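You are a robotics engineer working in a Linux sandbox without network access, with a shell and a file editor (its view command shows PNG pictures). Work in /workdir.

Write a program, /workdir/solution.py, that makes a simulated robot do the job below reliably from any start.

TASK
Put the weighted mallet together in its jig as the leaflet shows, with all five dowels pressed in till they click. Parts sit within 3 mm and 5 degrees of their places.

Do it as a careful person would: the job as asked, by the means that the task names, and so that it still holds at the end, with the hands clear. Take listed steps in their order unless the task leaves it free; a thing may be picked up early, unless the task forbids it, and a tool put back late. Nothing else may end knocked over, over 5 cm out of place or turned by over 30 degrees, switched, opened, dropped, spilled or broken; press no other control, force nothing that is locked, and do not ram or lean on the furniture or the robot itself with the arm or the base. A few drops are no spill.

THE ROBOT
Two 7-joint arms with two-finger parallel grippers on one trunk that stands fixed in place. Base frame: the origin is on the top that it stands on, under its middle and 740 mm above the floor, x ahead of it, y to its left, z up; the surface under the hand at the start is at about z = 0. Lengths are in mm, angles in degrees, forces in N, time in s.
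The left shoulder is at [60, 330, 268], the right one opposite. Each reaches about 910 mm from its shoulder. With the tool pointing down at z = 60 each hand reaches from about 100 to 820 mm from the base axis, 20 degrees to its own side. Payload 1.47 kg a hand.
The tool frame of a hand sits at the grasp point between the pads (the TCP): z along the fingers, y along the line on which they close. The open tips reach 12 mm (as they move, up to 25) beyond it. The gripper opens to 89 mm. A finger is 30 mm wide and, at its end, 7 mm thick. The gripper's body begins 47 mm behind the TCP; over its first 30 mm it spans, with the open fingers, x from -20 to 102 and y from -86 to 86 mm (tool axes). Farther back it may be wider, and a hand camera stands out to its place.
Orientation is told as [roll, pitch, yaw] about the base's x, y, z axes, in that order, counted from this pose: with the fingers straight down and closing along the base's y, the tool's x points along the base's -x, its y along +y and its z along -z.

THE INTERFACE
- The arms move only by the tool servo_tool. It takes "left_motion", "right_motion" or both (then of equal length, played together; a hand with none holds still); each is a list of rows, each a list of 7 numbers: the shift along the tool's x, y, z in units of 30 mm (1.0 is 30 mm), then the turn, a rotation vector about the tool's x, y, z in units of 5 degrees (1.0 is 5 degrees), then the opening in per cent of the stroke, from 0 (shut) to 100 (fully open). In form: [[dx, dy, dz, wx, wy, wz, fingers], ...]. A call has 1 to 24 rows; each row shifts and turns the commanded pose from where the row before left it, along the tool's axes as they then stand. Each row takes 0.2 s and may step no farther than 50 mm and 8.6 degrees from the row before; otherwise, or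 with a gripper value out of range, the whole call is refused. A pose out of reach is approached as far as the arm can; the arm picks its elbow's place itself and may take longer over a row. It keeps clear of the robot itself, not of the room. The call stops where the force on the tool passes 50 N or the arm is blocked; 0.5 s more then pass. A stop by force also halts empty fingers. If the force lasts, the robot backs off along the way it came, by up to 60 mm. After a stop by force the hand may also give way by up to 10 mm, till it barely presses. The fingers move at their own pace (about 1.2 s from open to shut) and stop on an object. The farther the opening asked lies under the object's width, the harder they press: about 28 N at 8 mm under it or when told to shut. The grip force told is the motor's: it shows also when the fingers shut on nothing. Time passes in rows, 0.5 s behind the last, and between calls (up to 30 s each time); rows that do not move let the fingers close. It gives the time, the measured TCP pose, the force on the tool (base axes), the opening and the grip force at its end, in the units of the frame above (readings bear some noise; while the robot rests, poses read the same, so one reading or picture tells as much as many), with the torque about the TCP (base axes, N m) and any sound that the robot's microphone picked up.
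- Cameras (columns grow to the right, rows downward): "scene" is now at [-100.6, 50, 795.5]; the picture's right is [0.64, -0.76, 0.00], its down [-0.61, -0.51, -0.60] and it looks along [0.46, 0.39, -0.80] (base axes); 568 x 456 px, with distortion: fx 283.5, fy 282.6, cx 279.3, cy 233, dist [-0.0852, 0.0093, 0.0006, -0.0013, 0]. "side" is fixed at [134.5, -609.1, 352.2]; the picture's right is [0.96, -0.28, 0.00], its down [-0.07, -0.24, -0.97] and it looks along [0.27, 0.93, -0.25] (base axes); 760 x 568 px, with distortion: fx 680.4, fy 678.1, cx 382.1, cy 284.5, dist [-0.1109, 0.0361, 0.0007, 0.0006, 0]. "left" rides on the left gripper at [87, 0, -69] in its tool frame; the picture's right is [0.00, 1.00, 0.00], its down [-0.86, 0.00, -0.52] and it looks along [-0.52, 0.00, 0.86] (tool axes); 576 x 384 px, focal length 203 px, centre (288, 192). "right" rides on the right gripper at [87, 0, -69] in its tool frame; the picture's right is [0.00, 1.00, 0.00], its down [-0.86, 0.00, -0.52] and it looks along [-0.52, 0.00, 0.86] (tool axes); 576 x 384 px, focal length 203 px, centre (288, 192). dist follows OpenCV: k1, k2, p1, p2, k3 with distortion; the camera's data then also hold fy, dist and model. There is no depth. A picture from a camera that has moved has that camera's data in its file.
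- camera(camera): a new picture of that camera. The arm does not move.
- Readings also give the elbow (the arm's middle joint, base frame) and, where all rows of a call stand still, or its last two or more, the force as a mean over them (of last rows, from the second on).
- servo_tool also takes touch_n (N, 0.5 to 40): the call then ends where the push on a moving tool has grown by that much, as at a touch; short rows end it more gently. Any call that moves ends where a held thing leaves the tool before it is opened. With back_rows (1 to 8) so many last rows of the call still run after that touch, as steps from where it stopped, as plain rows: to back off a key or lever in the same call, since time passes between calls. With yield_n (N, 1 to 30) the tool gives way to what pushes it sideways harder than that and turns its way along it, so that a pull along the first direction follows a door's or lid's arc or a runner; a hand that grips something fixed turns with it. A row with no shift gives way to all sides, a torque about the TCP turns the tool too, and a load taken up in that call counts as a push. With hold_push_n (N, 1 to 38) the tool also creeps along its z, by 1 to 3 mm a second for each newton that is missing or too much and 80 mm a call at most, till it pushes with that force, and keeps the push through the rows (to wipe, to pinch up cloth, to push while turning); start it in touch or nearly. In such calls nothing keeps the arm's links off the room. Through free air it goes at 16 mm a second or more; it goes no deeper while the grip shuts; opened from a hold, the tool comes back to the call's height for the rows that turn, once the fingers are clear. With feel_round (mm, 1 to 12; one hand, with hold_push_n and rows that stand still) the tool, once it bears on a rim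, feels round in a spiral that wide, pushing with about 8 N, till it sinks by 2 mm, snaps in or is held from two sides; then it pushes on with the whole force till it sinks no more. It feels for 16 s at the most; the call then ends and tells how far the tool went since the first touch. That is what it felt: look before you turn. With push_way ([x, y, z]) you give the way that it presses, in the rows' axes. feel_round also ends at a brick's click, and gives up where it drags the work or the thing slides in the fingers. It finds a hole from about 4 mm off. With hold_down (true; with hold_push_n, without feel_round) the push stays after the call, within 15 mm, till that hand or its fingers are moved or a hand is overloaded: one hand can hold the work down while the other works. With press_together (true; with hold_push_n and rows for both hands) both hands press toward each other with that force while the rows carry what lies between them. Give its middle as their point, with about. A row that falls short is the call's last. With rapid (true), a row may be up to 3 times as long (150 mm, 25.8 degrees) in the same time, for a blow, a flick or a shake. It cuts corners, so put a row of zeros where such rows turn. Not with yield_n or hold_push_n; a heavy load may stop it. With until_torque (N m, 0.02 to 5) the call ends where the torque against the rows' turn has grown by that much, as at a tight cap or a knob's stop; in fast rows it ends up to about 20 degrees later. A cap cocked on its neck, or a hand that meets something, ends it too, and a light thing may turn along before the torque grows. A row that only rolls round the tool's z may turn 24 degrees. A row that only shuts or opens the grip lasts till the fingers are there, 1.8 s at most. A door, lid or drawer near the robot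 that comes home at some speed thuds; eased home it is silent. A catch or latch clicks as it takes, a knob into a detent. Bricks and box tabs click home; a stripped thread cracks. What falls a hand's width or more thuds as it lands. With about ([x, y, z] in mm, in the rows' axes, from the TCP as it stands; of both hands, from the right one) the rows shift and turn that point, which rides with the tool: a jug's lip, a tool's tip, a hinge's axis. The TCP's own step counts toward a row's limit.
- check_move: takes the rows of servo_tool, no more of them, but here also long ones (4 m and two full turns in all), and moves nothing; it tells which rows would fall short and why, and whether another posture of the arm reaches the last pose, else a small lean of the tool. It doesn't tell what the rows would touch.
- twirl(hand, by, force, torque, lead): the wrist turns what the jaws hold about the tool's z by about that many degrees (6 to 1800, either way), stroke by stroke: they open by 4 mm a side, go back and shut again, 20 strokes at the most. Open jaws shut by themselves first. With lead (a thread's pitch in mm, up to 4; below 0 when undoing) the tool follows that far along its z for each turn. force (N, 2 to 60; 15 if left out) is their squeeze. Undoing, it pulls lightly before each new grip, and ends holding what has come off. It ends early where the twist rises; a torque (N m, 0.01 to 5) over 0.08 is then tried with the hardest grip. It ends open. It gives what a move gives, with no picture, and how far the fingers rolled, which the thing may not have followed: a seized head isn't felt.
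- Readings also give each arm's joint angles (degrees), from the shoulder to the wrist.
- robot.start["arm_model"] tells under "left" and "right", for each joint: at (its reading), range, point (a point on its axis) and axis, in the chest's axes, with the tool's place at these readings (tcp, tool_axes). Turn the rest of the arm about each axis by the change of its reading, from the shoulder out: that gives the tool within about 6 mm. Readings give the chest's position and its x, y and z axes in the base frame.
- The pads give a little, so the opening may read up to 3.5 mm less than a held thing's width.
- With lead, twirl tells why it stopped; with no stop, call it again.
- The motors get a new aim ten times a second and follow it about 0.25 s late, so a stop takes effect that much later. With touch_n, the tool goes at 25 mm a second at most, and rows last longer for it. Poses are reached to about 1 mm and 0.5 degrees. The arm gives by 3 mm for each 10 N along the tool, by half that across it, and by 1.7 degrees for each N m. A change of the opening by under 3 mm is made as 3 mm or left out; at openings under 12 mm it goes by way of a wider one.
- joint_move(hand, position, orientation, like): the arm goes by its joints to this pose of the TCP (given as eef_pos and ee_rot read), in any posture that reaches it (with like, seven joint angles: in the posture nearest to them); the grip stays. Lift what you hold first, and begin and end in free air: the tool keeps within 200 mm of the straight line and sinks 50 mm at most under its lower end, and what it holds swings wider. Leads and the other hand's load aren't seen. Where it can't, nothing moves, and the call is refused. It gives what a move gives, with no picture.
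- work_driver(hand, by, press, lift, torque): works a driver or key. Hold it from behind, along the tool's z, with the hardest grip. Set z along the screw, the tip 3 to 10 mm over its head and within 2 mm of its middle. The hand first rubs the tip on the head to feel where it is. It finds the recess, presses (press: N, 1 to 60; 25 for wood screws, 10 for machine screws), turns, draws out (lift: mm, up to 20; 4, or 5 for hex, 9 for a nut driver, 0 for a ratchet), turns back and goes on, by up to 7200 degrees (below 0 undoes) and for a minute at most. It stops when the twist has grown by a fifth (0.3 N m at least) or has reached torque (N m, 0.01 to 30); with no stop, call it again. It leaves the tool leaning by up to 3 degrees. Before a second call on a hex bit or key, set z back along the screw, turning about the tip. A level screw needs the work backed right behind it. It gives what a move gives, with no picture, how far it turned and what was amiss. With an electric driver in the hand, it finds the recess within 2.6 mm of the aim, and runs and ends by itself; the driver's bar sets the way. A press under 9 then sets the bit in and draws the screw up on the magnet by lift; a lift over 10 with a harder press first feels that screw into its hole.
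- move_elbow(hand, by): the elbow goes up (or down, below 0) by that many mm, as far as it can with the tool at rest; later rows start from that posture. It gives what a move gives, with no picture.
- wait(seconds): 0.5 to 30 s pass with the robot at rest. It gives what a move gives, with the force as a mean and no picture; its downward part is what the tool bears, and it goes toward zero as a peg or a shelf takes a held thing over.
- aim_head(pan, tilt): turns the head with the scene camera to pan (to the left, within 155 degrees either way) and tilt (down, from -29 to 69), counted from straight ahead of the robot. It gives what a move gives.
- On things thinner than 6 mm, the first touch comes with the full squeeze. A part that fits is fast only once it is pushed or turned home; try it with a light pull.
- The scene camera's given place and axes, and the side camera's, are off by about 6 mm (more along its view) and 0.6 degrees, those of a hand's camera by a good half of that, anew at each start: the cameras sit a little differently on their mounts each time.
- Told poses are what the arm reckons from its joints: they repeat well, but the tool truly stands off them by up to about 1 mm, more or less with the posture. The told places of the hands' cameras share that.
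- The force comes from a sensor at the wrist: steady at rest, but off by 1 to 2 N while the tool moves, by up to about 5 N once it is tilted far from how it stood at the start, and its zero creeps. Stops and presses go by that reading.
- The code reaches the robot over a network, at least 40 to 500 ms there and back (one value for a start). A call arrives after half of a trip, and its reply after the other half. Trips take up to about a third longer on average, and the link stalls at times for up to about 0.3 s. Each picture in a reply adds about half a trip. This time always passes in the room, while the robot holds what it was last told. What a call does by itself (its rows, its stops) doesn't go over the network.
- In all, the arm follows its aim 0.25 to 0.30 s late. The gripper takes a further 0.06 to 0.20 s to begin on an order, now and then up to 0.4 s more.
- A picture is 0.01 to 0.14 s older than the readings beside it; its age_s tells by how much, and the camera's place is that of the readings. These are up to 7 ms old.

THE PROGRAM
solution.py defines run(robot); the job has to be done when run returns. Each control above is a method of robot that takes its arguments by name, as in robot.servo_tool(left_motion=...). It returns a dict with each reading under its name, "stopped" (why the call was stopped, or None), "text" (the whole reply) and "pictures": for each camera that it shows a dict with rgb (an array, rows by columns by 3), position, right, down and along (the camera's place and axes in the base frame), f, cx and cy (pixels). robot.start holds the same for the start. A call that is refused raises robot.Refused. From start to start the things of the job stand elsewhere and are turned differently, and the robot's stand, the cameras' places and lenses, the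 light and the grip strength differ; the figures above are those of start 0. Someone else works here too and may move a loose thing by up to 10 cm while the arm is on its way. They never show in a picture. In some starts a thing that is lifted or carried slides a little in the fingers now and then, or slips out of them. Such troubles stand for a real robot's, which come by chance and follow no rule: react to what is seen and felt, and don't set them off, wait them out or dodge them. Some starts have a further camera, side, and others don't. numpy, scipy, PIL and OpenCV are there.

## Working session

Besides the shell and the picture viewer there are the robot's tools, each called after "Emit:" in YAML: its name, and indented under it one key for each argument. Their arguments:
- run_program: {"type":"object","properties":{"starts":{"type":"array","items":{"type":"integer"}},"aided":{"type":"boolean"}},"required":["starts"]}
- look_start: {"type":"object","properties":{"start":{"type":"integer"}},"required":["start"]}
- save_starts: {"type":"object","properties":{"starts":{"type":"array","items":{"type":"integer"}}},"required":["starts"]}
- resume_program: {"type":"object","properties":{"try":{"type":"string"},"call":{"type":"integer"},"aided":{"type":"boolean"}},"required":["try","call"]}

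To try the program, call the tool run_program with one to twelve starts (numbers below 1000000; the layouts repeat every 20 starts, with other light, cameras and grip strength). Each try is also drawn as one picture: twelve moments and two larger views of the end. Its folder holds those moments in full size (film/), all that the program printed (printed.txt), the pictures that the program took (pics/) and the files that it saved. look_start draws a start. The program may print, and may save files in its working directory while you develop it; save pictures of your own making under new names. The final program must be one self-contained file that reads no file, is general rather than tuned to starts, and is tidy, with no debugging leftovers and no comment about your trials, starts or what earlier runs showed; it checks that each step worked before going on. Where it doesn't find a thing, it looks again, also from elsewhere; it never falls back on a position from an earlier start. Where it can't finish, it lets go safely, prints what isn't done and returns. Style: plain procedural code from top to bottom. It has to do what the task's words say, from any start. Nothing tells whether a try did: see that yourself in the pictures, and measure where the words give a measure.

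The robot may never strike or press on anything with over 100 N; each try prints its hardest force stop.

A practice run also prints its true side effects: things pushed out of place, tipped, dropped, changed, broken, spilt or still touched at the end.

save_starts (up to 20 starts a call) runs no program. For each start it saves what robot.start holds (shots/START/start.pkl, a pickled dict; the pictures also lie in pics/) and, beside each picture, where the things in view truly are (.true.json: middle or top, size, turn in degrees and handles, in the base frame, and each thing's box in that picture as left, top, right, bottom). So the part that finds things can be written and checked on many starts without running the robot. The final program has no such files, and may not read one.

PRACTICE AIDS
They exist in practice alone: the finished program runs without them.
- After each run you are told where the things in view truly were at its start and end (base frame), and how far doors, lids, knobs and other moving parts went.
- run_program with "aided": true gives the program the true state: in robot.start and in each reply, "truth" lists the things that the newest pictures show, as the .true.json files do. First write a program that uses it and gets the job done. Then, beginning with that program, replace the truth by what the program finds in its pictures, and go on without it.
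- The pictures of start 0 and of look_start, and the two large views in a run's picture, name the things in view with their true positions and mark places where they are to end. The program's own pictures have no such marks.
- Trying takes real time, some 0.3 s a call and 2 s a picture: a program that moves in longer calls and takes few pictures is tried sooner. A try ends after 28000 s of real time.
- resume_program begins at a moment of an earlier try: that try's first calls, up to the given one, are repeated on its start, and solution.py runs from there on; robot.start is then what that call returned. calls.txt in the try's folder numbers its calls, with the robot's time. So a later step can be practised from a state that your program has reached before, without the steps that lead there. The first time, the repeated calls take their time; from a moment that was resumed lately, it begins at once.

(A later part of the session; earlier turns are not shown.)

```bash
cd /workdir && sed -n 1130,1625p solution.py
```

```text
def apart(kind, finds, count):
    """The best few of these finds that lie in different places."""
    kept, middle = [], KINDS[kind]['middle']
    for score, pose in sorted(finds, key=lambda find: -find[0]):
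        if all(np.linalg.norm((carried(pose, middle) - carried(other, middle))[:2]) > 15 for _, other in kept):
            kept.append((score, pose))
    return kept[:count]


def doubt(part):
    """Has the part looked for anew; unless it was plainly seen, a find at this place will count for less."""
    part['lost'] = True
    if not part.get('plain'):
        part['doubted'].append(middle_of(part))


def credit(part, score, pose):
    """What is left of a find's score if it looks like what was there all along, or has failed before."""
    found = dict(kind=part['kind'], pose=pose)
    if not part.get('unseen'):
        score -= max(0.0, score_of(found, robot_state['first views']) - 0.08)
    return score * 0.6 ** sum(np.linalg.norm(middle_of(found) - place) < 15 for place in part['doubted'])


def finds_anyhow(part, views, centre, reach, sites):
    """The likeliest scores and poses of a part within reach of the centre: in a site, level on something, or leaning."""
    kind, marked, tops = part['kind'], with_known_edges(views), {0}
    for thing in others_than():
        if 'hue' in KINDS[thing['kind']] and solid_distances(np.array([centre]), solids_of([thing])).min() < reach + 70:
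            tops.add(round(carried(thing['pose'], (0, 0, KINDS[thing['kind']]['boxes'][0][5]))[2] / 2) * 2)
    finds = [seated(kind, site, views if kind == 'weight' else marked) for site in sites
             if np.linalg.norm(site['frame'][:2, 3] - centre[:2]) < reach + 20]
    for stance in stances_of(kind):
        guesses = [guess for top in tops for guess in search(kind, marked, shift(*centre[:2], top), stance, reach, 6)]
        finds += lying_level(kind, guesses, marked) + [leaning(kind, pose, marked) for _, pose in apart(kind, guesses, 2)]
    return apart(kind, [(credit(part, score, pose), pose) for score, pose in apart(kind, finds, 8)], 2)


def seek(part, sites):
    """Finds a part that is not where it was thought to be, however it has come to lie."""
    centre, finds = middle_of(part) * (1, 1, 0), []
    views = looks_round('left', centre, 150) or [look('left')]
    for reach, least in ((150, CERTAIN), (430, SURE), (430, 0.7 * SURE)):
        if reach > 150:
            centre = carried(jig_pose(), (-90, -30, 0))
            views += overview(chance.uniform(-70, 20), [(-40, 0, 0), (-280, -30, 0)])
        for score, pose in finds_anyhow(part, views, centre, reach, sites):
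            if score > SURE / 2 and best_of(finds)[0] < CERTAIN:
                middle = carried(pose, KINDS[part['kind']]['middle'])
                close = looks_round('left', middle, 115)
                views += close
                finds += finds_anyhow(part, close or views, middle, 24, sites)
        score, pose = best_of(finds)
        if score > least:
            part.update(pose=pose, lost=False, unseen=False, plain=False)
            return
    raise Trouble(f"the {part['kind']} was not found")


# ---------------------------------------------------------------- Choosing a hold and a place

def site_at(frame, spins, entry=0.0, release=0.0, resting=shift(), final=False):
    """A place for a part: its seat, the turns it may take, and how high above that it meets the work and is let go."""
    return dict(frame=frame, spins=spins, entry=entry, release=release, resting=resting, final=final)


def pose_at(site, height):
    return site['frame'] @ shift(z=height) @ site['resting']


def site_of(step):
    """The step's place: in the jig for the first cheek, in its block for a weight, else on that cheek as it lies."""
    kind, x, y, seat, entry, release = step
    frame, cheek = jig_pose(), all_of('marked cheek')[0]
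    if kind != 'marked cheek':
        skew = (heading_of(cheek['pose'][:3, 0]) - heading_of(frame[:3, 0]) + 90) % 180 - 90
        frame = shift(*cheek['pose'][:2, 3] - frame[:2, 3]) @ frame @ turn(z=0 if kind == 'handle' else skew)
    frame = frame @ shift(x, y, seat)
    if kind == 'weight':
        blocks = [block['pose'][:2, 3] for block in all_of('block')]
        frame[:2, 3] = min(blocks, key=lambda xy: np.linalg.norm(xy - frame[:2, 3]))
    return site_at(frame, range(0, 360, KINDS[kind].get('period', 15)), entry - seat, release - seat, final=True)


def empty_rack_holes():
    sites = [site_at(all_of('rack')[0]['pose'] @ shift(x, y, 4), [0], 16) for x, y in RACK_HOLES]
    return [site for site in sites if not any(in_place(dowel, site) for dowel in all_of('dowel') if not dowel.get('lost'))]


def spare_sites(part, stances, goal=None):
    """Free places to set a part down, turned by one of the stances: on the jig's plate, or where parts have lain.

    With a goal, only those from which the left hand can take the part on to it.
    Where the fingers stand out under a squat part, they let it go a little above the place.
    """
    kind, solids = part['kind'], solids_of(others_than())
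    frames = [jig_pose() @ shift(-110, y, 16) for y in (0, -54, 54)] + [shift(*spot) for spot in robot_state['spots']]
    sites = [site_at(frame, range(0, 360, 45), resting=resting_pose(kind, stance)) for frame in frames for stance in stances
             if clearances(carried(frame, [(0, 0, 22)]), solids).min() > 15]
    for site in sites if goal else []:
        period = KINDS[kind].get('period', 1)
        onward = {spin: plan_move('left', dict(kind=kind, pose=site['frame'] @ turn(z=spin) @ site['resting']), [goal], (0,))
                  for spin in {spin % period for spin in site['spins']}}
        site['spins'] = [spin for spin in site['spins'] if onward[spin % period]]
    return [dict(site, release=height) for height in ((0,) if kind == 'dowel' else (0, 6, 13)) for site in sites]


def closings_on(part):
    """The lines along which the fingers may close on a part as it lies: direction, width and a point."""
    spec, pose = KINDS[part['kind']], part['pose']
    if not is_round(part):
        size, point = np.ptp(spec['corners'], axis=0), carried(pose, (spec.get('hold', 0), 0, spec['middle'][2]))
        return [(pose[:3, axis], size[axis], point) for axis in range(3) if size[axis] < STROKE - 20]
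    axis, middle = pose[:3, 2], middle_of(part)
    if abs(axis[2]) > 0.9:
        return [(unit(np.cross(axis, turn(z=a)[:3, 0])), 2 * spec['radius'], middle) for a in range(0, 180, 15)]
    return [(unit(np.cross(axis, (0, 0, 1))), 2 * spec['radius'], middle), (axis, spec['boxes'][0][5], middle)]


def holds_on(part, tilts):
    """Ways to hold a part as it lies: a cost, the tool's pose and the width between the pads."""
    axis, holds = part['pose'][:3, 2], []
    for (closing, width, point), sign in itertools.product(closings_on(part), (1, -1)):
        if abs(closing[2]) > 0.6:
            continue
        frame = shift(*point)
        ahead = unit(np.cross(sign * closing, (0, 0, -1)))
        frame[:3, :3] = np.c_[ahead, sign * closing, np.cross(ahead, sign * closing)]
        if abs(axis @ closing) < 0.5:
            frame = frame @ turn(y=(heading_of((axis @ frame[:3, 2], axis @ ahead)) + 45) % 90 - 45)
        corners = carried(inverse(frame) @ part['pose'], KINDS[part['kind']]['corners'])
        top, height, extent = corners[:, 2].min(), np.ptp(corners[:, 2]), np.clip(np.ptp(corners[:, 0]) / 2, 16, 65)
        least = height / 2 + 2 if is_round(part) and abs(axis[2]) <= 0.9 and height < 25 else 7
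        depths = ((28, 20) if height > 40 else (15,)) + (12, 9.5, 7)
        depths = sorted({min(depth, height - 1.3) for depth in depths}, reverse=True)
        for tilt, share, (rank, depth) in itertools.product(tilts, (0, 0.33, -0.33, 0.66, -0.66), enumerate(depths)):
            if depth >= least:
                corner = 15 * math.sin(math.radians(tilt))
                tool = (frame @ shift(share * extent + corner, 0, top + depth - abs(corner))
                        @ turn(y=tilt) @ shift(z=-fingertip(width)))
                cost = 6 * abs(share) + 1.2 * rank + abs(abs(tilt) - abs(tilts[0])) / 4 + abs(heading_of(tool[:3, 0])) / 150
                holds.append((cost, tool, width))
    return holds


def grip_of(part, tool):
    """The part's pose in this tool frame, counted with its top toward the hand."""
    grip, middle = inverse(tool) @ part['pose'], KINDS[part['kind']]['middle']
    return grip @ shift(*middle) @ turn(x=180) @ shift(*-middle) if grip[2, 2] > 0.01 else grip


def hand_fits(tool, gaps, solids, grow=0.0):
    points = carried(tool, np.vstack([hand_points(gap, grow) for gap in gaps]))
    if points[:, 2].min() < 0.8:
        return False
    solids = solids_near(solids, carried(tool, (20, 0, -75)), 160)
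    return all(clearances(points[first::5], solids).min() > 0.8 for first in range(5))


def hover_over(tool):
    return raised(shift(z=65) @ tool, hand_points(STROKE), CARRY_HEIGHT + 3)


def is_over(hand, tool, wrist):
    """Whether the hand hovers over this pose, with its wrist on that side."""
    now = robot_state['aim'][hand]
    return (np.linalg.norm(tool[:2, 3] - now[:2, 3]) < 12 and abs(hover_over(tool)[2, 3] - now[2, 3]) < 12
            and side_of(joints_of(hand)) == wrist and np.linalg.norm(turn_between(tool, now)) < 12)


def reaches(hand, tool, solids, wrist, barred):
    """Whether the arm reaches this pose and the one above it; barred keeps the like of what it does not."""
    key = (wrist, *np.round(tool[:3, 3] / 50), *np.round(tool[:3, :2].ravel() * 8))
    hover = hover_over(tool)
    if (key not in barred and hand_fits(hover, [STROKE], solids, 8)
            and posture_for(hand, [tool, hover], solids, wrist) is not None):
        return True
    barred.add(key)
    return False


def setting_for(hand, part, grip, width, sites, solids, wrist, barred):
    """The first of these sites, turned as is best, at which the hand can let go of a part so held; or None."""
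    for site in sites:
        near, ways = solids_near(solids, site['frame'][:3, 3], 300), []
        for spin in site['spins']:
            turned = dict(site, frame=site['frame'] @ turn(z=spin))
            tool = pose_at(turned, site['release']) @ inverse(grip)
            if angle_between(tool[:3, 2], (0, 0, -1)) < (14 if site['final'] else 62):
                ways.append((abs(heading_of(tool[:3, 0]) - 5), tool, turned))
        for _, tool, turned in sorted(ways, key=lambda way: way[0]):
            body = carried(pose_at(turned, site['entry'] + 3), KINDS[part['kind']]['skin'])
            if (hand_fits(tool, [width, width + 12], near, 1.5) and clearances(body, near).min() > 1
                    and reaches(hand, tool, solids, wrist, barred)):
                return turned
    return None


def has_failed(part, tool):
    """Whether the hand has already been tried on the part in about this pose."""
    return any(np.linalg.norm(tool[:3, 3] - old[:3, 3]) < 7 and abs(tool[:3, 1] @ old[:3, 1]) > 0.9
               for old in part.get('failed', []))


def plan_move(hand, part, sites, tilts):
    """The best way for this hand to take the part to one of the sites; or None."""
    solids, own = obstacles_for(hand, part), solids_of([part])
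    near, settings, barred = solids_near(solids, middle_of(part), 300), {}, set()
    holds = [hold for hold in holds_on(part, tilts) if not has_failed(part, hold[1])]
    postures = [(cost + 3 * abs(wrist) - 4 * is_over(hand, tool, wrist), number, wrist)
                for number, (cost, tool, _) in enumerate(holds) for wrist in (0, 1, -1)]
    options = [(cost + extra, number, wrist, spare, grow) for cost, number, wrist in postures
               for extra, spare, grow in ((0, 12, 6), (1, 11, 3), (3, 8, 1.5), (6, 5, 0))]
    ruled_out = set()
    for _, number, wrist, spare, grow in sorted(options):
        _, tool, width = holds[number]
        if (number, wrist) in ruled_out:
            continue
        ruled_out.add((number, wrist))
        grip = grip_of(part, tool)
        key = (wrist, *np.round(grip[:3, 2 if is_round(part) else 0:] * 5).ravel())
        if settings.get(key, True) is None:
            continue
        if not hand_fits(tool, [width + 5], near):
            ruled_out.update({(number, 0), (number, 1), (number, -1)})
        elif not hand_fits(tool, [width + spare, width], near, grow) or not hand_fits(tool, [width + spare], own):
            ruled_out.remove((number, wrist))
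        elif reaches(hand, tool, solids, wrist, barred):
            settings[key] = setting_for(hand, part, grip, width, sites, solids, wrist, barred)
            if settings[key]:
                return dict(hand=hand, tool=tool, wrist=wrist, width=width, spare=spare, site=settings[key])
    return None


def slid(point, way, twist):
    """The motion that twists a thing about the upright through this point and shifts it along the way."""
    return shift(*point + way) @ turn(z=twist) @ shift(*-point)


def room_round(hold, width, solids):
    """A measure of the room that the hand has round this hold, and above it."""
    fingers = clearances(carried(shift(z=8) @ hold, hand_points(width + 20)), solids).min()
    above = clearances(carried(hover_over(hold), hand_points(STROKE)), solids).min()
    return min(fingers, 8) + min(above, 24) / 3


def tops_of(part):
    """Points on top of a part: over its middle, and near the ends of a long one."""
    spec, tops = KINDS[part['kind']], []
    size = np.ptp(spec['corners'], axis=0)
    for share in (0, -0.35, 0.35) if size.max() > 100 else (0,):
        tops.append(carried(part['pose'], spec['middle'] + share * size * (size == size.max())))
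        while solid_distances(np.array(tops[-1:]), solids_of([part])).min() < -0.2:
            tops[-1][2] += 0.5
    return tops


def ways_out(part, solids):
    """The slides and twists that give a part most room: a heading, the stages of the motion, and where to touch it."""
    tops, axis, skin = tops_of(part), part['pose'][:3, 2], carried(part['pose'], KINDS[part['kind']]['skin'])
    _, hold, width = min(holds_on(part, (0,)), key=lambda hold: hold[0], default=(0, shift(*tops[0]) @ FINGERS_DOWN, 60))
    least, room, ways = min(clearances(skin, solids).min(), 0) - 1, room_round(hold, width, solids), []
    slides = [(length, heading_of(jig_pose()[:3, 0]) + heading, 0)
              for length in (25, 50, 80, 120, 170) for heading in range(0, 360, 15)]
    for length, heading, twist in slides + [(0, heading_of(axis), twist) for twist in range(-80, 81, 10)]:
        way = length * turn(z=heading)[:3, 0]
        rolls = is_round(part) and abs(axis[2]) < 0.9 and abs(axis @ way) < 0.8 * length
        motions = [slid(tops[0], way * share, twist * share) for share in np.linspace(0, 1, 15)]
        gain = room_round(motions[-1] @ hold, width, solids) - room
        if gain > 2 and not rolls and all(clearances(carried(motion, skin), solids).min() > least for motion in motions):
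            ways.append((length / 30 + abs(twist) / 40 - gain, heading, motions[::2], tops[:1] if twist else tops))
    return [(heading, motions, top) for _, heading, motions, tops in sorted(ways, key=lambda way: way[0])[:8] for top in tops]


def plan_drag(part):
    """How the shut fingertips can slide or twist a part that no hold fits, so that it gets more room; or None."""
    solids = obstacles_for('left', part)
    near = solids_near(solids, middle_of(part), 450)
    touches = [shift(), shift(y=4), shift(y=-4), shift(11), shift(-11)] + [turn(y=-lean) @ shift(-15) for lean in (20, 35, 50)]
    for (heading, motions, top), touch, spin in itertools.product(ways_out(part, near), touches, (0, 180, 90, -90, 30, -30)):
        tool = shift(*top) @ pointing_down(heading + spin) @ touch @ shift(z=-fingertip(0))
        passed, hover = [motion @ tool for motion in motions], hover_over(tool)
        if (not has_failed(part, tool) and all(hand_fits(pose, [0], near) for pose in passed)
                and hand_fits(hover, [STROKE], solids)):
            for wrist in (0, 1, -1):
                if posture_for('left', [tool, hover, *passed], solids, wrist) is not None:
                    return dict(hand='left', tool=tool, wrist=wrist, motion=motions[-1])
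    return None


def next_move(part, site):
    """Straight to its place if that can be done; else to where the part can be taken better."""
    upright = abs(part['pose'][2, 2]) > 0.8
    across = np.array((1, 0, 0) if abs(part['pose'][2, 1]) > 0.7 and not is_round(part) else (0, 1, 0))
    hands = [hand for hand in SHOULDERS if part['refused'].count(hand) < 3]
    plan = plan_move('left', part, [site], (0, 10, -10)) if upright and 'left' in hands else None
    stopovers = [] if plan else spare_sites(part, [shift()], site)
    tilts = (0, 12, -12, 25, -25, 40, -40) if upright else (45, -45, 35, -35, 55, -55)
    for hand in hands:
        plan = plan or plan_move(hand, part, stopovers, tilts)
        if not plan and not upright:
            leans = (90, -90) if is_round(part) else (38, -38)
            plan = plan_move(hand, part, spare_sites(part, [turn(*across * lean) for lean in leans]), (0, 15, -15, 30, -30))
    plan = plan or plan_drag(part)
    if not plan:
        part.update(failed=[], refused=[])
        doubt(part)
        raise Trouble(f"there is no way to take hold of the {part['kind']}")
    return plan


# ---------------------------------------------------------------- Handling

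def line_up_over(part, site):
    """Brings a hand over the part and measures it from there; gives the plan and that view."""
    view = None
    for attempt in range(5):
        plan, expected = next_move(part, site), middle_of(part)
        hand, hover = plan['hand'], hover_over(plan['tool'])
        if view and view['hand'] == hand and is_over(hand, plan['tool'], plan['wrist']):
            return plan, view
        park(OTHER[hand])
        if hand not in robot_state['calibrated']:
            calibrate(hand, fixture_views(hand), 0)
        try:
            travel(hand, hover, posture_for(hand, [plan['tool'], hover], obstacles_for(hand, part), plan['wrist']))
        except Refusal:
            part['failed'].append(plan['tool'])
            part['refused'].append(hand)
            continue
        view = register(look(hand), middle_of(part))
        if not confirm(part, view):
            raise Trouble(f"the {part['kind']} is not where it was")
        for other in others_than(part):
            if other['kind'] in LOOSE_PARTS and not other.get('fixed') and solid_distances(
                    np.array([middle_of(part)]), solids_of([other])).min() < 90:
                fit([flat(other, 2, 2)], [view], (4, 2.5, 1.5))
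        if attempt >= 2 and np.linalg.norm(middle_of(part) - expected) < 3:
            return dict(plan, tool=shift(*middle_of(part) - expected) @ plan['tool']), view
    raise Trouble(f"the {part['kind']} does not keep its place")


def note_miss(part, plan):
    """Keeps a hold from being tried again; after every third miss the part is looked for anew."""
    part['failed'].append(plan['tool'])
    if len(part['failed']) % 3 == 0:
        doubt(part)


def pick_up(part, plan, view):
    hand, width = plan['hand'], plan['width']
    told = robot_state['aim'][hand] @ inverse(view['tool'])
    target = told @ plan['tool']
    set_gap(hand, width + plan['spare'])
    glide(hand, shift(z=45) @ target)
    glide(hand, target, 4, touch_n=5)
    if np.linalg.norm(tool_of(hand)[:3, 3] - target[:3, 3]) > 2.5:
        note_miss(part, plan)
        raise Trouble(f"the fingers did not get down to the {part['kind']}")
    set_gap(hand, width - 8.5 if width > 21 else 0)
    if abs(gap_of(hand) - width) > 3:
        set_gap(hand, max(gap_of(hand) + 6, width + plan['spare']))
        note_miss(part, plan)
        raise Trouble(f"the fingers did not close on the {part['kind']}")
    grip = grip_of(part, inverse(told) @ robot_state['aim'][hand])
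    robot_state['load'][hand] = {'thing': part, 'grip': grip, 'first grip': grip, 'width': width}
    part.update(failed=[], refused=[], stuck=False, clicks=robot_state['clicks'])
    rise(hand)


def drag(part, plan, view):
    """Slides or twists a part under the shut fingertips."""
    target = robot_state['aim']['left'] @ inverse(view['tool']) @ plan['tool']
    set_gap('left', 0)
    glide('left', shift(z=20) @ target)
    glide('left', shift(z=-4) @ target, 2, touch_n=3)
    part['lost'] = True
    if abs(tool_of('left')[2, 3] - target[2, 3]) < 3:
        end = robot_state['aim']['left'] @ inverse(plan['tool']) @ plan['motion'] @ plan['tool']
        glide('left', end, 6, hold_push_n=6, push_way=(-target[2, :3]).tolist())
        part.update(pose=plan['motion'] @ part['pose'], failed=[], refused=[])
    else:
        note_miss(part, plan)
    robot_state['aim']['left'] = tool_of('left')
    glide('left', shift(z=15) @ robot_state['aim']['left'], 5)


def measure_grip(view):
    """Measures how the held part sits in the fingers, where it may have slid or swung since it was taken."""
    load, tool, finds = load_of(view['hand']), view['tool'], []
    part, pads = load['thing'], shift(z=fingertip(load['width']) - 6)
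    for slide, swing in itertools.product((0, 4, 8, 13), (0, 6, -6, 13, -13)):
        part['pose'] = tool @ shift(z=slide) @ pads @ turn(y=swing) @ inverse(pads) @ load['first grip']
        fit([(part, tool[:3, :3], (0.8, 0.4, 2.5, 0.3, 1.0, 0 if is_round(part) else 0.4))], [view], (4, 2.5, 1.5, 1.5))
        finds.append((support(part, [view])[0] - 0.1 * (slide != 0) - 0.1 * (swing != 0), part['pose']))
    score, part['pose'] = max(finds, key=lambda find: find[0])
    load['grip'] = inverse(tool) @ part['pose']
    return score


def height_over(part, site):
    """How high the part is above its seat."""
    middle = KINDS[part['kind']]['middle']
    return (carried(part['pose'], middle) - carried(pose_at(site, 0), middle))[2]


def aim_at(hand, site):
    """Brings the held part just above its place, by what the camera shows of both."""
    for _ in range(4):
        view = register(look(hand), site['frame'][:3, 3])
        measure_grip(view)
        error = inverse(view['tool']) @ pose_at(site, site['entry'] + 7) @ inverse(load_of(hand)['grip'])
        lowest = pose_at(site, site['release'] + 3) @ inverse(load_of(hand)['grip'])
        if not hand_fits(lowest, [gap_of(hand)], surroundings(hand)):
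            raise Trouble('the part has slid too far in the fingers')
        if glide(hand, robot_state['aim'][hand] @ error, 5, touch_n=6):
            raise Trouble('the part met something on the way to its place')
        if np.linalg.norm(error[:2, 3]) < 0.6 and abs(error[2, 3]) < 3:
            break


def lower_into(hand, site):
    """Lowers the held part to where it is let go, feeling for the way in if it meets a rim; says whether it is in."""
    part, still = load_of(hand)['thing'], [[0, 0, 0, 0, 0, 0, robot_state['opening'][hand]]] * 3
    deep_enough = max(site['release'] + 2.5, site['entry'] - 13)
    for may_feel in (True, True, False):
        depth = height_over(part, site) - site['release'] + (3 if site['release'] == 0 else 0)
        glide(hand, shift(z=-depth) @ robot_state['aim'][hand], 2, touch_n=4)
        height = height_over(part, site)
        if height < site['release'] + 2.5 or height > site['entry'] + 4 or not may_feel:
            return height < deep_enough
        felt = call('servo_tool', **{f'{hand}_motion': still}, hold_push_n=9, feel_round=3,
                    push_way=(-tool_of(hand)[2, :3]).tolist())
        robot_state['aim'][hand] = tool_of(hand)
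        if 'sank' not in felt and height > site['entry'] - 4 and height_over(part, site) > deep_enough:
            return False
        if height_over(part, site) < site['release'] + 1:
            return True


def centre_on(hand, line):
    """Takes a seated part back to the x and y of the TCP at which it was aimed, as the dowels have some play."""
    aims, seat = robot_state['aim'], tool_of(hand)[2, 3]
    for allowed in (1.0, 0.7, 0.7):
        if np.linalg.norm(line - tool_of(hand)[:2, 3]) < allowed:
            break
        glide(hand, shift(z=seat + 2.5 - aims[hand][2, 3]) @ aims[hand])
        glide(hand, shift(*line - tool_of(hand)[:2, 3]) @ aims[hand], 0.5, touch_n=7)
    glide(hand, shift(z=seat - aims[hand][2, 3]) @ aims[hand], 0.5, touch_n=3)


def let_go(hand):
    load = robot_state['load'].pop(hand)
    set_gap(hand, load['width'] + 12)
    glide(hand, robot_state['aim'][hand] @ shift(z=-30), 6)
    rise(hand)


def put_down(hand, site):
    part, grip = load_of(hand)['thing'], load_of(hand)['grip']
    low = pose_at(site, site['release']) @ inverse(grip)
    hover = raised(pose_at(site, site['entry'] + 16) @ inverse(grip), outline_of(hand))
    travel(hand, hover, posture_for(hand, [low, hover], surroundings(hand), side_of(joints_of(hand))))
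    if not site['final']:
        glide(hand, shift(z=20) @ low)
        glide(hand, shift(z=-3) @ low, 2, touch_n=2.5)
        let_go(hand)
        part.update(pose=pose_at(site, 0), lost=10 < tilt_of(site['resting']) < 80)
        return
    for _ in range(4):
        aim_at(hand, site)
        at_rest, line = reading(hand, 'contact_force'), tool_of(hand)[:2, 3]
        if lower_into(hand, site):
            if part['kind'] == 'dowel':
                push_down(hand, tool_of(hand)[2, 3] - height_over(part, site), 11, at_rest)
            elif site['release'] == 0:
                centre_on(hand, line)
            let_go(hand)
            part['pose'] = pose_at(site, 0)
            return
        glide(hand, shift(z=max(5.0, site['entry'] + 10 - height_over(part, site))) @ robot_state['aim'][hand], 5)
    raise Trouble(f"the {part['kind']} does not go into its place")


def press(part, site, force):
    """Presses on a part with the shut fingertips; gives how high they feel it to be above its seat."""
    kind = part['kind']
    spot = (-22 if kind == 'handle' else 0, 0, KINDS[kind]['boxes'][0][5])
    top = carried(part['pose'], spot)
    target = shift(*top) @ pointing_down(0 if kind == 'dowel' else 90) @ shift(z=-fingertip(0))
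    above = raised(target, hand_points(0), max(CARRY_HEIGHT, top[2] + 12))
    travel('left', above, posture_for('left', [target, above], surroundings('left'), 0))
    set_gap('left', 0)
    glide('left', above)
    at_rest, lowest = reading('left', 'contact_force'), shift(z=-height_over(part, site) - 6) @ target
```

```bash
cd /workdir && ls runs/043_start3013/pics/*_left.png | sed 's/.*\///; s/_left.png//' | sort -n | tr '\n' ' '; cat dev.py | head -80; cat mkres.py; cat src/tail.py
```

```text
000 011 015 019 024 028 034 038 046 058 067 080 084 087 092 095 099 104 113 117 126 130 139 142 145 148 156 159 162 169 172 175 178 199 202 205 208 213 216 222 225 230 233 237 240 245 248 253 256 261 264 267 272 275 280 283 288 292 296 299 304 307 311 314 318 321 324 328 331 334 339 342 347 350 354 357 361 364 367 371 374 377 381 384 390 393 398 401 406 409 412 416 419 422 426 435 443 455 458 461 465 468 472 476 481 484 489 492 497 500 503 507 510 515 518 522 525 530 533 536 540 544 547 551 569 587 595 598 604 607 610 613 620 623 629 632 635 654 657 661 664 668 671 676 679 684 687 691 694 697 701 704 707 711 714 717 721 724 728 732 735 738 742 745 750 753 757 760 764 767 773 776 780 783 787 790 793 797 800 804 808 811 814 818 821 826 829 835 838 842 845 850 853 858 861 865 868 871 875 878 881 885 889 892 896 899 904 907 911 914 917 920 925 928 933 936 941 944 947 951 954 957 961 964 967 971 974 979 982 986 989 993 996 1001 1004 1009 1012 1016 1019 1022 1026 1029 1032 1036 1039 1042 1047 1050 1055 1058 1062 1065 1068 1071 1076 1079 1084 1087 1092 1095 1098 1102 1105 1108 1112 1115 1120 1123 1128 1131 1134 1137 1142 1145 1149 1153 """offline harness: exec the sources"""
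import pickle, json, time, sys
src=''.join(open(f'/workdir/src/{p}.py').read() for p in ('p1','p2','p3','p4') if __import__('os').path.exists(f'/workdir/src/{p}.py'))
exec(compile(src,'sol','exec'))
from tools import load, sheet, gam
from lay import L
class Mock:
    class Refused(Exception): pass
    def __init__(s,start): s.start=start
def true_jig(s):
    d=[i[1] for i in L[s%20] if i[0]=='dowel']
    kx=380 if min(abs(np.array([p[0] for p in d])[:,None]-np.array([308,344,380,416,452])).min(1))<2 else 330
    p=d[0];i=round((p[0]-kx+72)/36);ky=p[1]-(22 if i%2==0 else -22)
    return np.array([kx+85,ky+160.])
def draw(view,rgb,ths,scale=2,g=0.7):
    im=cv2.resize(gam(np.asarray(rgb),g),None,fx=scale,fy=scale,interpolation=cv2.INTER_CUBIC)
    for t in ths:
        if 'edges' in KINDS[t['kind']]:
            pts,_=edges_facing(t['kind'],t['pose'],camera_of(view)[:3,3])
            if not len(pts): continue
            pts=pts[in_sight(view,pts,blockers_of(t))]
        elif t['kind'] in('leaflet','wall'):
            b=KINDS[t['kind']]['boxes'][0]
            pts=carried(t['pose'],[(0,y,0) for y in range(-210,211,10)]+[(0,y,z) for y in (-210,210) for z in range(0,330,10)] if t['kind']=='leaflet' else [(x,0,0) for x in range(-400,400,10)])
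        else: continue
        px,d=project(view,pts)
        for p in px[d>30]: cv2.circle(im,tuple(int(v) for v in np.clip(np.round(((p+0.5)*scale-0.5)*16),-1e6,1e6)),16,(0,0,255) if t['kind']!='dowel' else (255,0,255),-1,cv2.LINE_AA,4)
    return im
def restore(path):
    """put the state of a saved look back; gives view, record"""
    d=load(path)
    if 'model' not in robot_state: begin(Mock(load('/workdir/shots/0/start.pkl')))
    robot_state['reading']=d['reading']; things[:]=d['things']; robot_state['mount']=dict(d['mount']); robot_state['grey']=d['grey']
    robot_state['load']={}
    if d['held']: robot_state['load'][d['hand']]={'thing':things[d['held'][0]],'grip':d['held'][1],'first grip':d['held'][1],'width':d['held'][2]}
    return view_from(d['hand'],d['pic']),d
def show(paths,out='v/a.png',cols=2,crop=None,scale=2,marks=True):
    ims=[]
    for p in paths:
        v,d=restore(p); im=draw(v,d['pic']['rgb'],others_than() if marks else [],scale)
        if crop: im=im[crop[2]*scale:crop[3]*scale,crop[0]*scale:crop[1]*scale]
        im=np.ascontiguousarray(im); cv2.putText(im,p[-8:-4],(5,18),0,0.6,(255,255,0),2); ims.append(im)
    sheet(ims,cols,out)
def first_views(run,n=7):
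    """views of the survey, masked with the things known at the first look after it"""
    k=1
    while load(f'runs/{run}/v{k:03d}.pkl')['tag'][0]=='look_at': k+=1
    vs=[restore(f'runs/{run}/v{i:03d}.pkl')[0] for i in range(1,k)]
    restore(f'runs/{run}/v{k:03d}.pkl'); robot_state['first views']=with_known_edges(vs)
    robot_state['spots']=[middle_of(t)*(1,1,0) for t in things if t['kind'] in LOOSE_PARTS and not t.get('lost')]
    return vs
def tell(t): return f"{t['kind']} {middle_of(t).round(1)} tilt {tilt_of(t['pose']):.1f} head {heading_of(t['pose'][:3,0]):.0f}/{heading_of(t['pose'][:3,2]):.0f}"
def tell_plan(p):
    if not p: return None
    s=f"{p['hand']} wrist {p['wrist']} at {p['tool'][:3,3].round()} head {heading_of(p['tool'][:3,0]):.0f} tilt {angle_between(p['tool'][:3,2],(0,0,-1)):.0f}"
    return s+(f" DRAG {(carried(p['motion'],p['tool'][:3,3])-p['tool'][:3,3]).round()} twist {heading_of(p['motion'][:3,0]):.0f}" if 'motion' in p else f" w {p['width']}+{p['spare']} to {'final' if p['site']['final'] else p['site']['frame'][:3,3].round()} release {p['site']['release']} stance {tilt_of(p['site']['resting']):.0f}")
"""mkres.py run look : writes src/x_res.py, which goes on from that look of a dev run; prints the call to resume at"""
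exec(open('dev.py').read())
import base64, sys, zlib
run,n=sys.argv[1],int(sys.argv[2])
first_views(run); v,d=restore(f'runs/{run}/v{n:03d}.pkl')
cams=[l.split()[0] for l in open(f'runs/{run}/calls.txt') if 'camera' in l]
def plain(o):
    if isinstance(o,np.ndarray): return {'__a':o.tolist()}
    if isinstance(o,dict): return {k:plain(x) for k,x in o.items()}
    if isinstance(o,(list,tuple)): return [plain(x) for x in o]
    if isinstance(o,np.generic): return o.item()
    return o
S=plain(dict(things=d['things'],mount=d['mount'],grey=d['grey'],spots=robot_state['spots'],model=load('shots/0/start.pkl')['arm_model']))
open('src/x_res.py','w').write(f'''

# ======== dev only: resume
import json
def _hook(o): return np.array(o['__a']) if '__a' in o else o
_S = json.loads({json.dumps(json.dumps(S))}, object_hook=_hook)
def _run(robot):
    robot.start['arm_model'] = _S['model']
    robot.start.update({{k: v for k, v in robot.wait(seconds=0.5).items() if k != 'pictures'}})
    begin(robot)
    things[:] = _S['things']
    robot_state.update(mount=_S['mount'], grey={{h: g.astype(np.float32) for h, g in _S['grey'].items()}}, spots=_S['spots'], calibrated={{'left'}})
    robot_state['first views'] = []
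    to_do = [s for s in STEPS if not any(t.get('fixed') and in_place(t, site_of(s)) for t in all_of(s[0]))]
    print('The rest:', [s[0] for s in to_do])
    try:
        while to_do:
            to_do.remove(do_step([step for step in to_do if step[0] == to_do[0][0]]))
        print('The mallet is put together.')
    except Trouble as trouble:
        print('Giving up', trouble)
''')
print('resume at call',cams[n-1])


# ======== dev only
import pickle, copy, time as _time
DEV = dict(n=0, t0=_time.time())
TRUE_NAMES = {'marked cheek': ('marked cheek', -90), 'red cheek': ('red cheek', -90), 'handle': ('mallet handle', 90), 'block': ('core block', 90), 'weight': ('brass weight', 0), 'dowel': ('dowel', 0)}
def r1(v, n=1): return np.round(np.asarray(v, float), n).tolist()
def desc(t):
    m = middle_of(t); s = f"{t['kind']} {r1(m)} yaw {heading_of(t['pose'][:3, 0]):.1f} tilt {tilt_of(t['pose']):.1f}"
    tr = DEV.get('truth')
    if tr and t['kind'] in TRUE_NAMES:
        name, d = TRUE_NAMES[t['kind']]
        c = [i for i in tr if i['name'] == name]
        if c:
            i = min(c, key=lambda i: np.linalg.norm(m - i['centre']))
            s += f" | err {r1(m - i['centre'])}" + ('' if is_round(t) else f" dyaw {(heading_of(t['pose'][:3, 0]) - i['yaw'] - d + 90) % 180 - 90:.1f}") + f" ttilt {i['tilt']}"
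    return s
def now(): return f"[{robot_state['reading'].get('time_s', 0):.0f}s]"
def wrap(name, after=None, before=None):
    f = globals()[name]
    def g(*a, **k):
        if before: before(*a, **k)
        r = f(*a, **k)
        if after: after(r, *a, **k)
        return r
    globals()[name] = g
def dev_look(hand):
    call('wait', seconds=0.5)
    r = robot_state['robot'].camera(camera=hand)
    DEV['truth'] = r.get('truth'); DEV['n'] += 1
    pic = r['pictures'][hand]
    import inspect as _i
    tag = [f.function for f in _i.stack()[1:6] if f.function not in ('g', '<listcomp>')][:3]
    load = load_of(hand)
    pickle.dump(dict(pic=pic, hand=hand, reading={k: v for k, v in robot_state['reading'].items() if k not in ('pictures', 'text', 'truth')}, things=copy.deepcopy(things), held=None if not load else ([i for i, t in enumerate(things) if t is load['thing']][0], load['grip'], load['width']), mount=robot_state['mount'], grey=robot_state['grey'], truth=DEV['truth'], tag=tag), open(f"v{DEV['n']:03d}.pkl", 'wb'))
    print(f"    look {DEV['n']} {tag[0]} {now()}")
    return view_from(hand, pic)
look = dev_look
def after_call(r, control, **k):
    h = k.get('hand') or ('right' if 'right_motion' in k else 'left'); R = robot_state['reading']
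    if control == 'joint_move':
        dj = np.abs(joints_of(h) - k['like']).max()
        if dj > 6 or r or abs(k['like'][4]) > 60: print(f"    jm {h} {r1(k['position'], 0)} like {r1(k['like'], 0)} got {r1(joints_of(h), 0)} {r}")
    elif control == 'servo_tool' and (r or R.get('heard') or DEV.get('loud')):
        print(f"    servo {r1(reading(h, 'eef_pos'))} aim {r1(robot_state['aim'][h][:3, 3])} F {r1(reading(h, 'contact_force'))} gap {gap_of(h)} {R.get('heard', '')} {'FEEL ' if 'feel_round' in k else ''}{(r or '').split(';')[0][:70]}")
wrap('call', after_call)
_call = call
def call(control, **k):
    try: return _call(control, **k)
    except Refusal as e:
        print('    REFUSED', e, r1(joints_of(k.get('hand', 'left')), 0), '->', r1(k.get('like', 0), 0), r1(k.get('position', 0), 0)); raise
def after_survey(r):
    print('survey', now(), 'mount', r1((inverse(NOMINAL_MOUNT) @ robot_state['mount']['left'])[:3, 3]), r1(turn_between(NOMINAL_MOUNT, robot_state['mount']['left']), 2))
    for t in things[3:]:
        if t['kind'] != 'dowel': print('  ', desc(t) if 'hue' in KINDS[t['kind']] and not t.get('fixed') else (t['kind'], r1(t['pose'][:3, 3]), round(heading_of(t['pose'][:3, 0]), 2)), 'LOST' if t.get('lost') else '')
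wrap('survey', after_survey)
_best_of = best_of
def best_of(finds):
    DEV['scores'] = r1(sorted([f[0] for f in finds], reverse=True)[:3], 2)
    if not robot_state['calibrated'] or len(all_of('weight')) < 2: print('   scores', DEV['scores'])
    return _best_of(finds)
wrap('do_step', before=lambda steps: print('STEP', steps[0][:3], now(), f"real {_time.time() - DEV['t0']:.0f}"))
wrap('confirm', lambda r, part, view: print('  confirm', r, DEV['scores'], desc(part)))
def before_pick(part, plan, view):
    g = inverse(part['pose']) @ plan['tool']
    print(f"  pick {plan['hand']} {'final' if plan['site']['final'] else 'spare ' + str(r1(plan['site']['frame'][:3, 3], 0))} head {heading_of(plan['tool'][:3, 0]):.0f} tilt {angle_between(plan['tool'][:3, 2], (0, 0, -1)):.0f} w {plan['width']}+{plan['spare']} tcp {r1(g[:3, 3])}")
wrap('pick_up', before=before_pick)
def before_grip(view): DEV['g'] = load_of(view['hand'])['grip']
def after_grip(r, view):
    l = load_of(view['hand']); m = KINDS[l['thing']['kind']]['middle']
    print(f"  grip {r:.2f} d {r1(carried(l['grip'], m) - carried(DEV['g'], m))} rot {r1(DEV['g'][:3, :3] @ turn_between(DEV['g'], l['grip']))} reg {r1(view['tool'][:3, 3] - tool_of(view['hand'])[:3, 3])}", desc(l['thing']))
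wrap('measure_grip', after_grip, before_grip)
wrap('lower_into', lambda r, hand, site: print(f"  lowered {r} height {height_over(load_of(hand)['thing'], site):.1f} (release {site['release']}, entry {site['entry']})"))
def before_push(*a): DEV['loud'] = DEV.get('push loud')
def after_push(r, hand, lowest, force, rest): DEV['loud'] = False; print(f"  pushed to {force} N: tcp z {tool_of(hand)[2, 3]:.1f} clicks {robot_state['clicks']}")
wrap('push_down', after_push, before_push)
wrap('press', lambda r, part, site, force: print(f'  pressed {force}: felt {r:.1f}'))
_score_of = score_of
def score_of(thing, views):
    s = _score_of(thing, views); DEV.setdefault('all', []).append(s); return s
def before_inspect(*a): DEV['all'] = []
wrap('inspect', lambda r, part, site, known: print('  inspect', round(height_over(part, site), 1), r1(DEV['all'], 2), 'off', r1(middle_of(part) - carried(pose_at(site, 0), KINDS[part['kind']]['middle'])), desc(part)), before_inspect)
wrap('finds_anyhow', lambda r, part, views, centre, reach, sites: [print(f'  anyhow {reach} {s:.2f} ({len(views)} views)', desc(dict(kind=part['kind'], pose=p))) for s, p in r])
def before_seek(part, site):
    print('  seek', desc(part), now()); DEV['seeks'] = DEV.get('seeks', 0) + 1
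    if DEV['seeks'] > 1: raise SystemExit('dev cap')
def after_seek(r, part, site): print('  seek found', desc(part)); DEV['seeks'] = 0
wrap('seek', after_seek, before_seek)
_print = print
def print(*a, **k):
    with open('log.txt', 'a') as f: _print(*a, file=f)
    if str(a[0]).startswith(('Trying', 'Giving', 'The ', 'END', 'STOP', 'FAILED')): _print(*a, **k)
    if str(a[0]).startswith('Trying again'):
        DEV['troubles'] = DEV.get('troubles', 0) + 1
        if DEV['troubles'] > 16: raise SystemExit('dev cap')
_run = run
def run(robot):
    try:
        _run(robot)
    except SystemExit as e:
        print('STOP', e)
    finally:
        print('END', now(), f"real {_time.time() - DEV['t0']:.0f}", 'looks', DEV['n'])
wrap('drag', before=lambda part, plan, view: print(f"  pick DRAG way {r1(carried(plan['motion'], middle_of(part)) - middle_of(part), 0)} twist {heading_of(plan['motion'][:3, 0]):.0f} head {heading_of(plan['tool'][:3, 0]):.0f}", desc(part)))
def before_next(*a): DEV['tn'] = _time.process_time()
def after_next(r, *a):
    if _time.process_time() - DEV['tn'] > 5: print(f"  planning took {_time.process_time() - DEV['tn']:.0f}")
wrap('next_move', after_next, before_next)
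wrap('centre_on', lambda r, hand, line: print('  centred', r1(tool_of(hand)[:2, 3] - line)), lambda hand, line: print('  centring', r1(tool_of(hand)[:2, 3] - line)))
wrap('find_fixture', lambda r, kind, views: print(f'  fixture {kind} {r:.2f}', DEV['scores']))
```

```bash
cd /workdir && cat > sh2.py <<'E'
import sys, cv2, numpy as np
from tools import sheet, gam
def cuts(run, ns, out, crop=(188,388,140,340), scale=2, cols=4, hand='left'):
    ims=[]
    for n in ns:
        im=cv2.imread(f'runs/{run}/pics/{n:03d}_{hand}.png')
        im=(255*(im/255.)**0.7).astype(np.uint8)
        if crop: im=im[crop[2]:crop[3],crop[0]:crop[1]]
        im=cv2.resize(im,None,fx=scale,fy=scale,interpolation=cv2.INTER_CUBIC)
        cv2.putText(im,str(n),(5,18),0,0.6,(255,255,0),2); ims.append(im)
    while len(ims)%cols: ims.append(ims[0]*0)
    cv2.imwrite(out,np.vstack([np.hstack(ims[i:i+cols]) for i in range(0,len(ims),cols)]))
E
PYTHONPATH=. python -c "
from sh2 import *
cuts('043_start3013',[113,117,126,130,139,142,145,148,156,159,162,169,172,175,178,199],'v/a.png',crop=(198,378,110,270))
"; grep -n camera runs/043_start3013/calls.txt | head -32 | tr '\n' ';'
```

```text
8:8 19.2 s camera;11:11 23.3 s camera;14:14 27.4 s camera;18:18 43.3 s camera;21:21 46.2 s camera;26:26 58.3 s camera;29:29 61.8 s camera;35:35 99.4 s camera;45:45 117.1 s camera;52:52 129.8 s camera;63:63 152.3 s camera;66:66 156.1 s camera;69:69 159.7 s camera;73:73 174.1 s camera;76:76 177.8 s camera;79:79 181.5 s camera;83:83 198.6 s camera;91:91 212.6 s camera;94:94 217.6 s camera;103:103 228.3 s camera;106:106 232.5 s camera;114:114 246.2 s camera;117:117 251.4 s camera;120:120 254.1 s camera;123:123 256.8 s camera;129:129 279.8 s camera;132:132 282.8 s camera;135:135 285.6 s camera;141:141 308.8 s camera;144:144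 311.9 s camera;147:147 315.1 s camera;150:150 318.3 s camera;Traceback (most recent call last):
  File "<string>", line 2, in <module>
    from sh2 import *
  File "/workdir/sh2.py", line 1, in <module>
    import sys, cv2, numpy as np
ModuleNotFoundError: No module named 'cv2'
```

View /workdir/v/a.png

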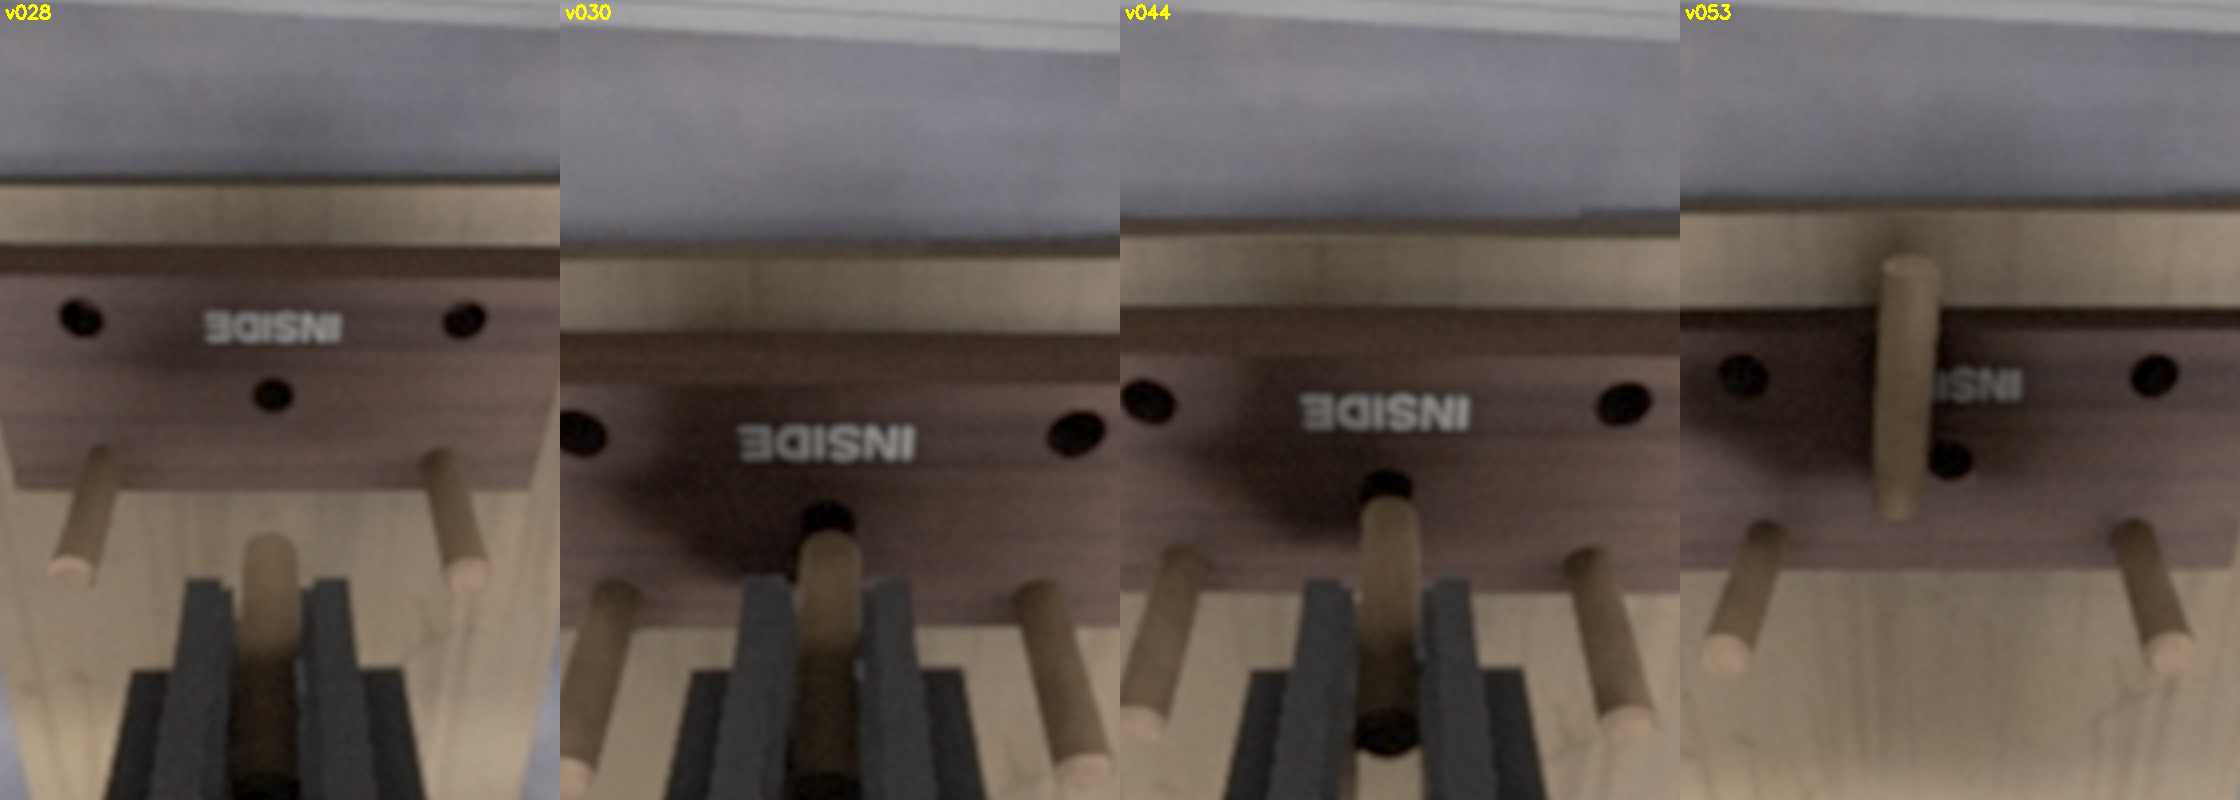

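```bash
cd /workdir && python -c "
from sh2 import *
cuts('043_start3013',[80,92,99,104,113,117,126,130,139,142,145,148,156,159,162,169,172,175,178,199],'v/b.png',crop=(168,408,100,260),scale=1.5,cols=5)
"
```

```text
(no output)
```

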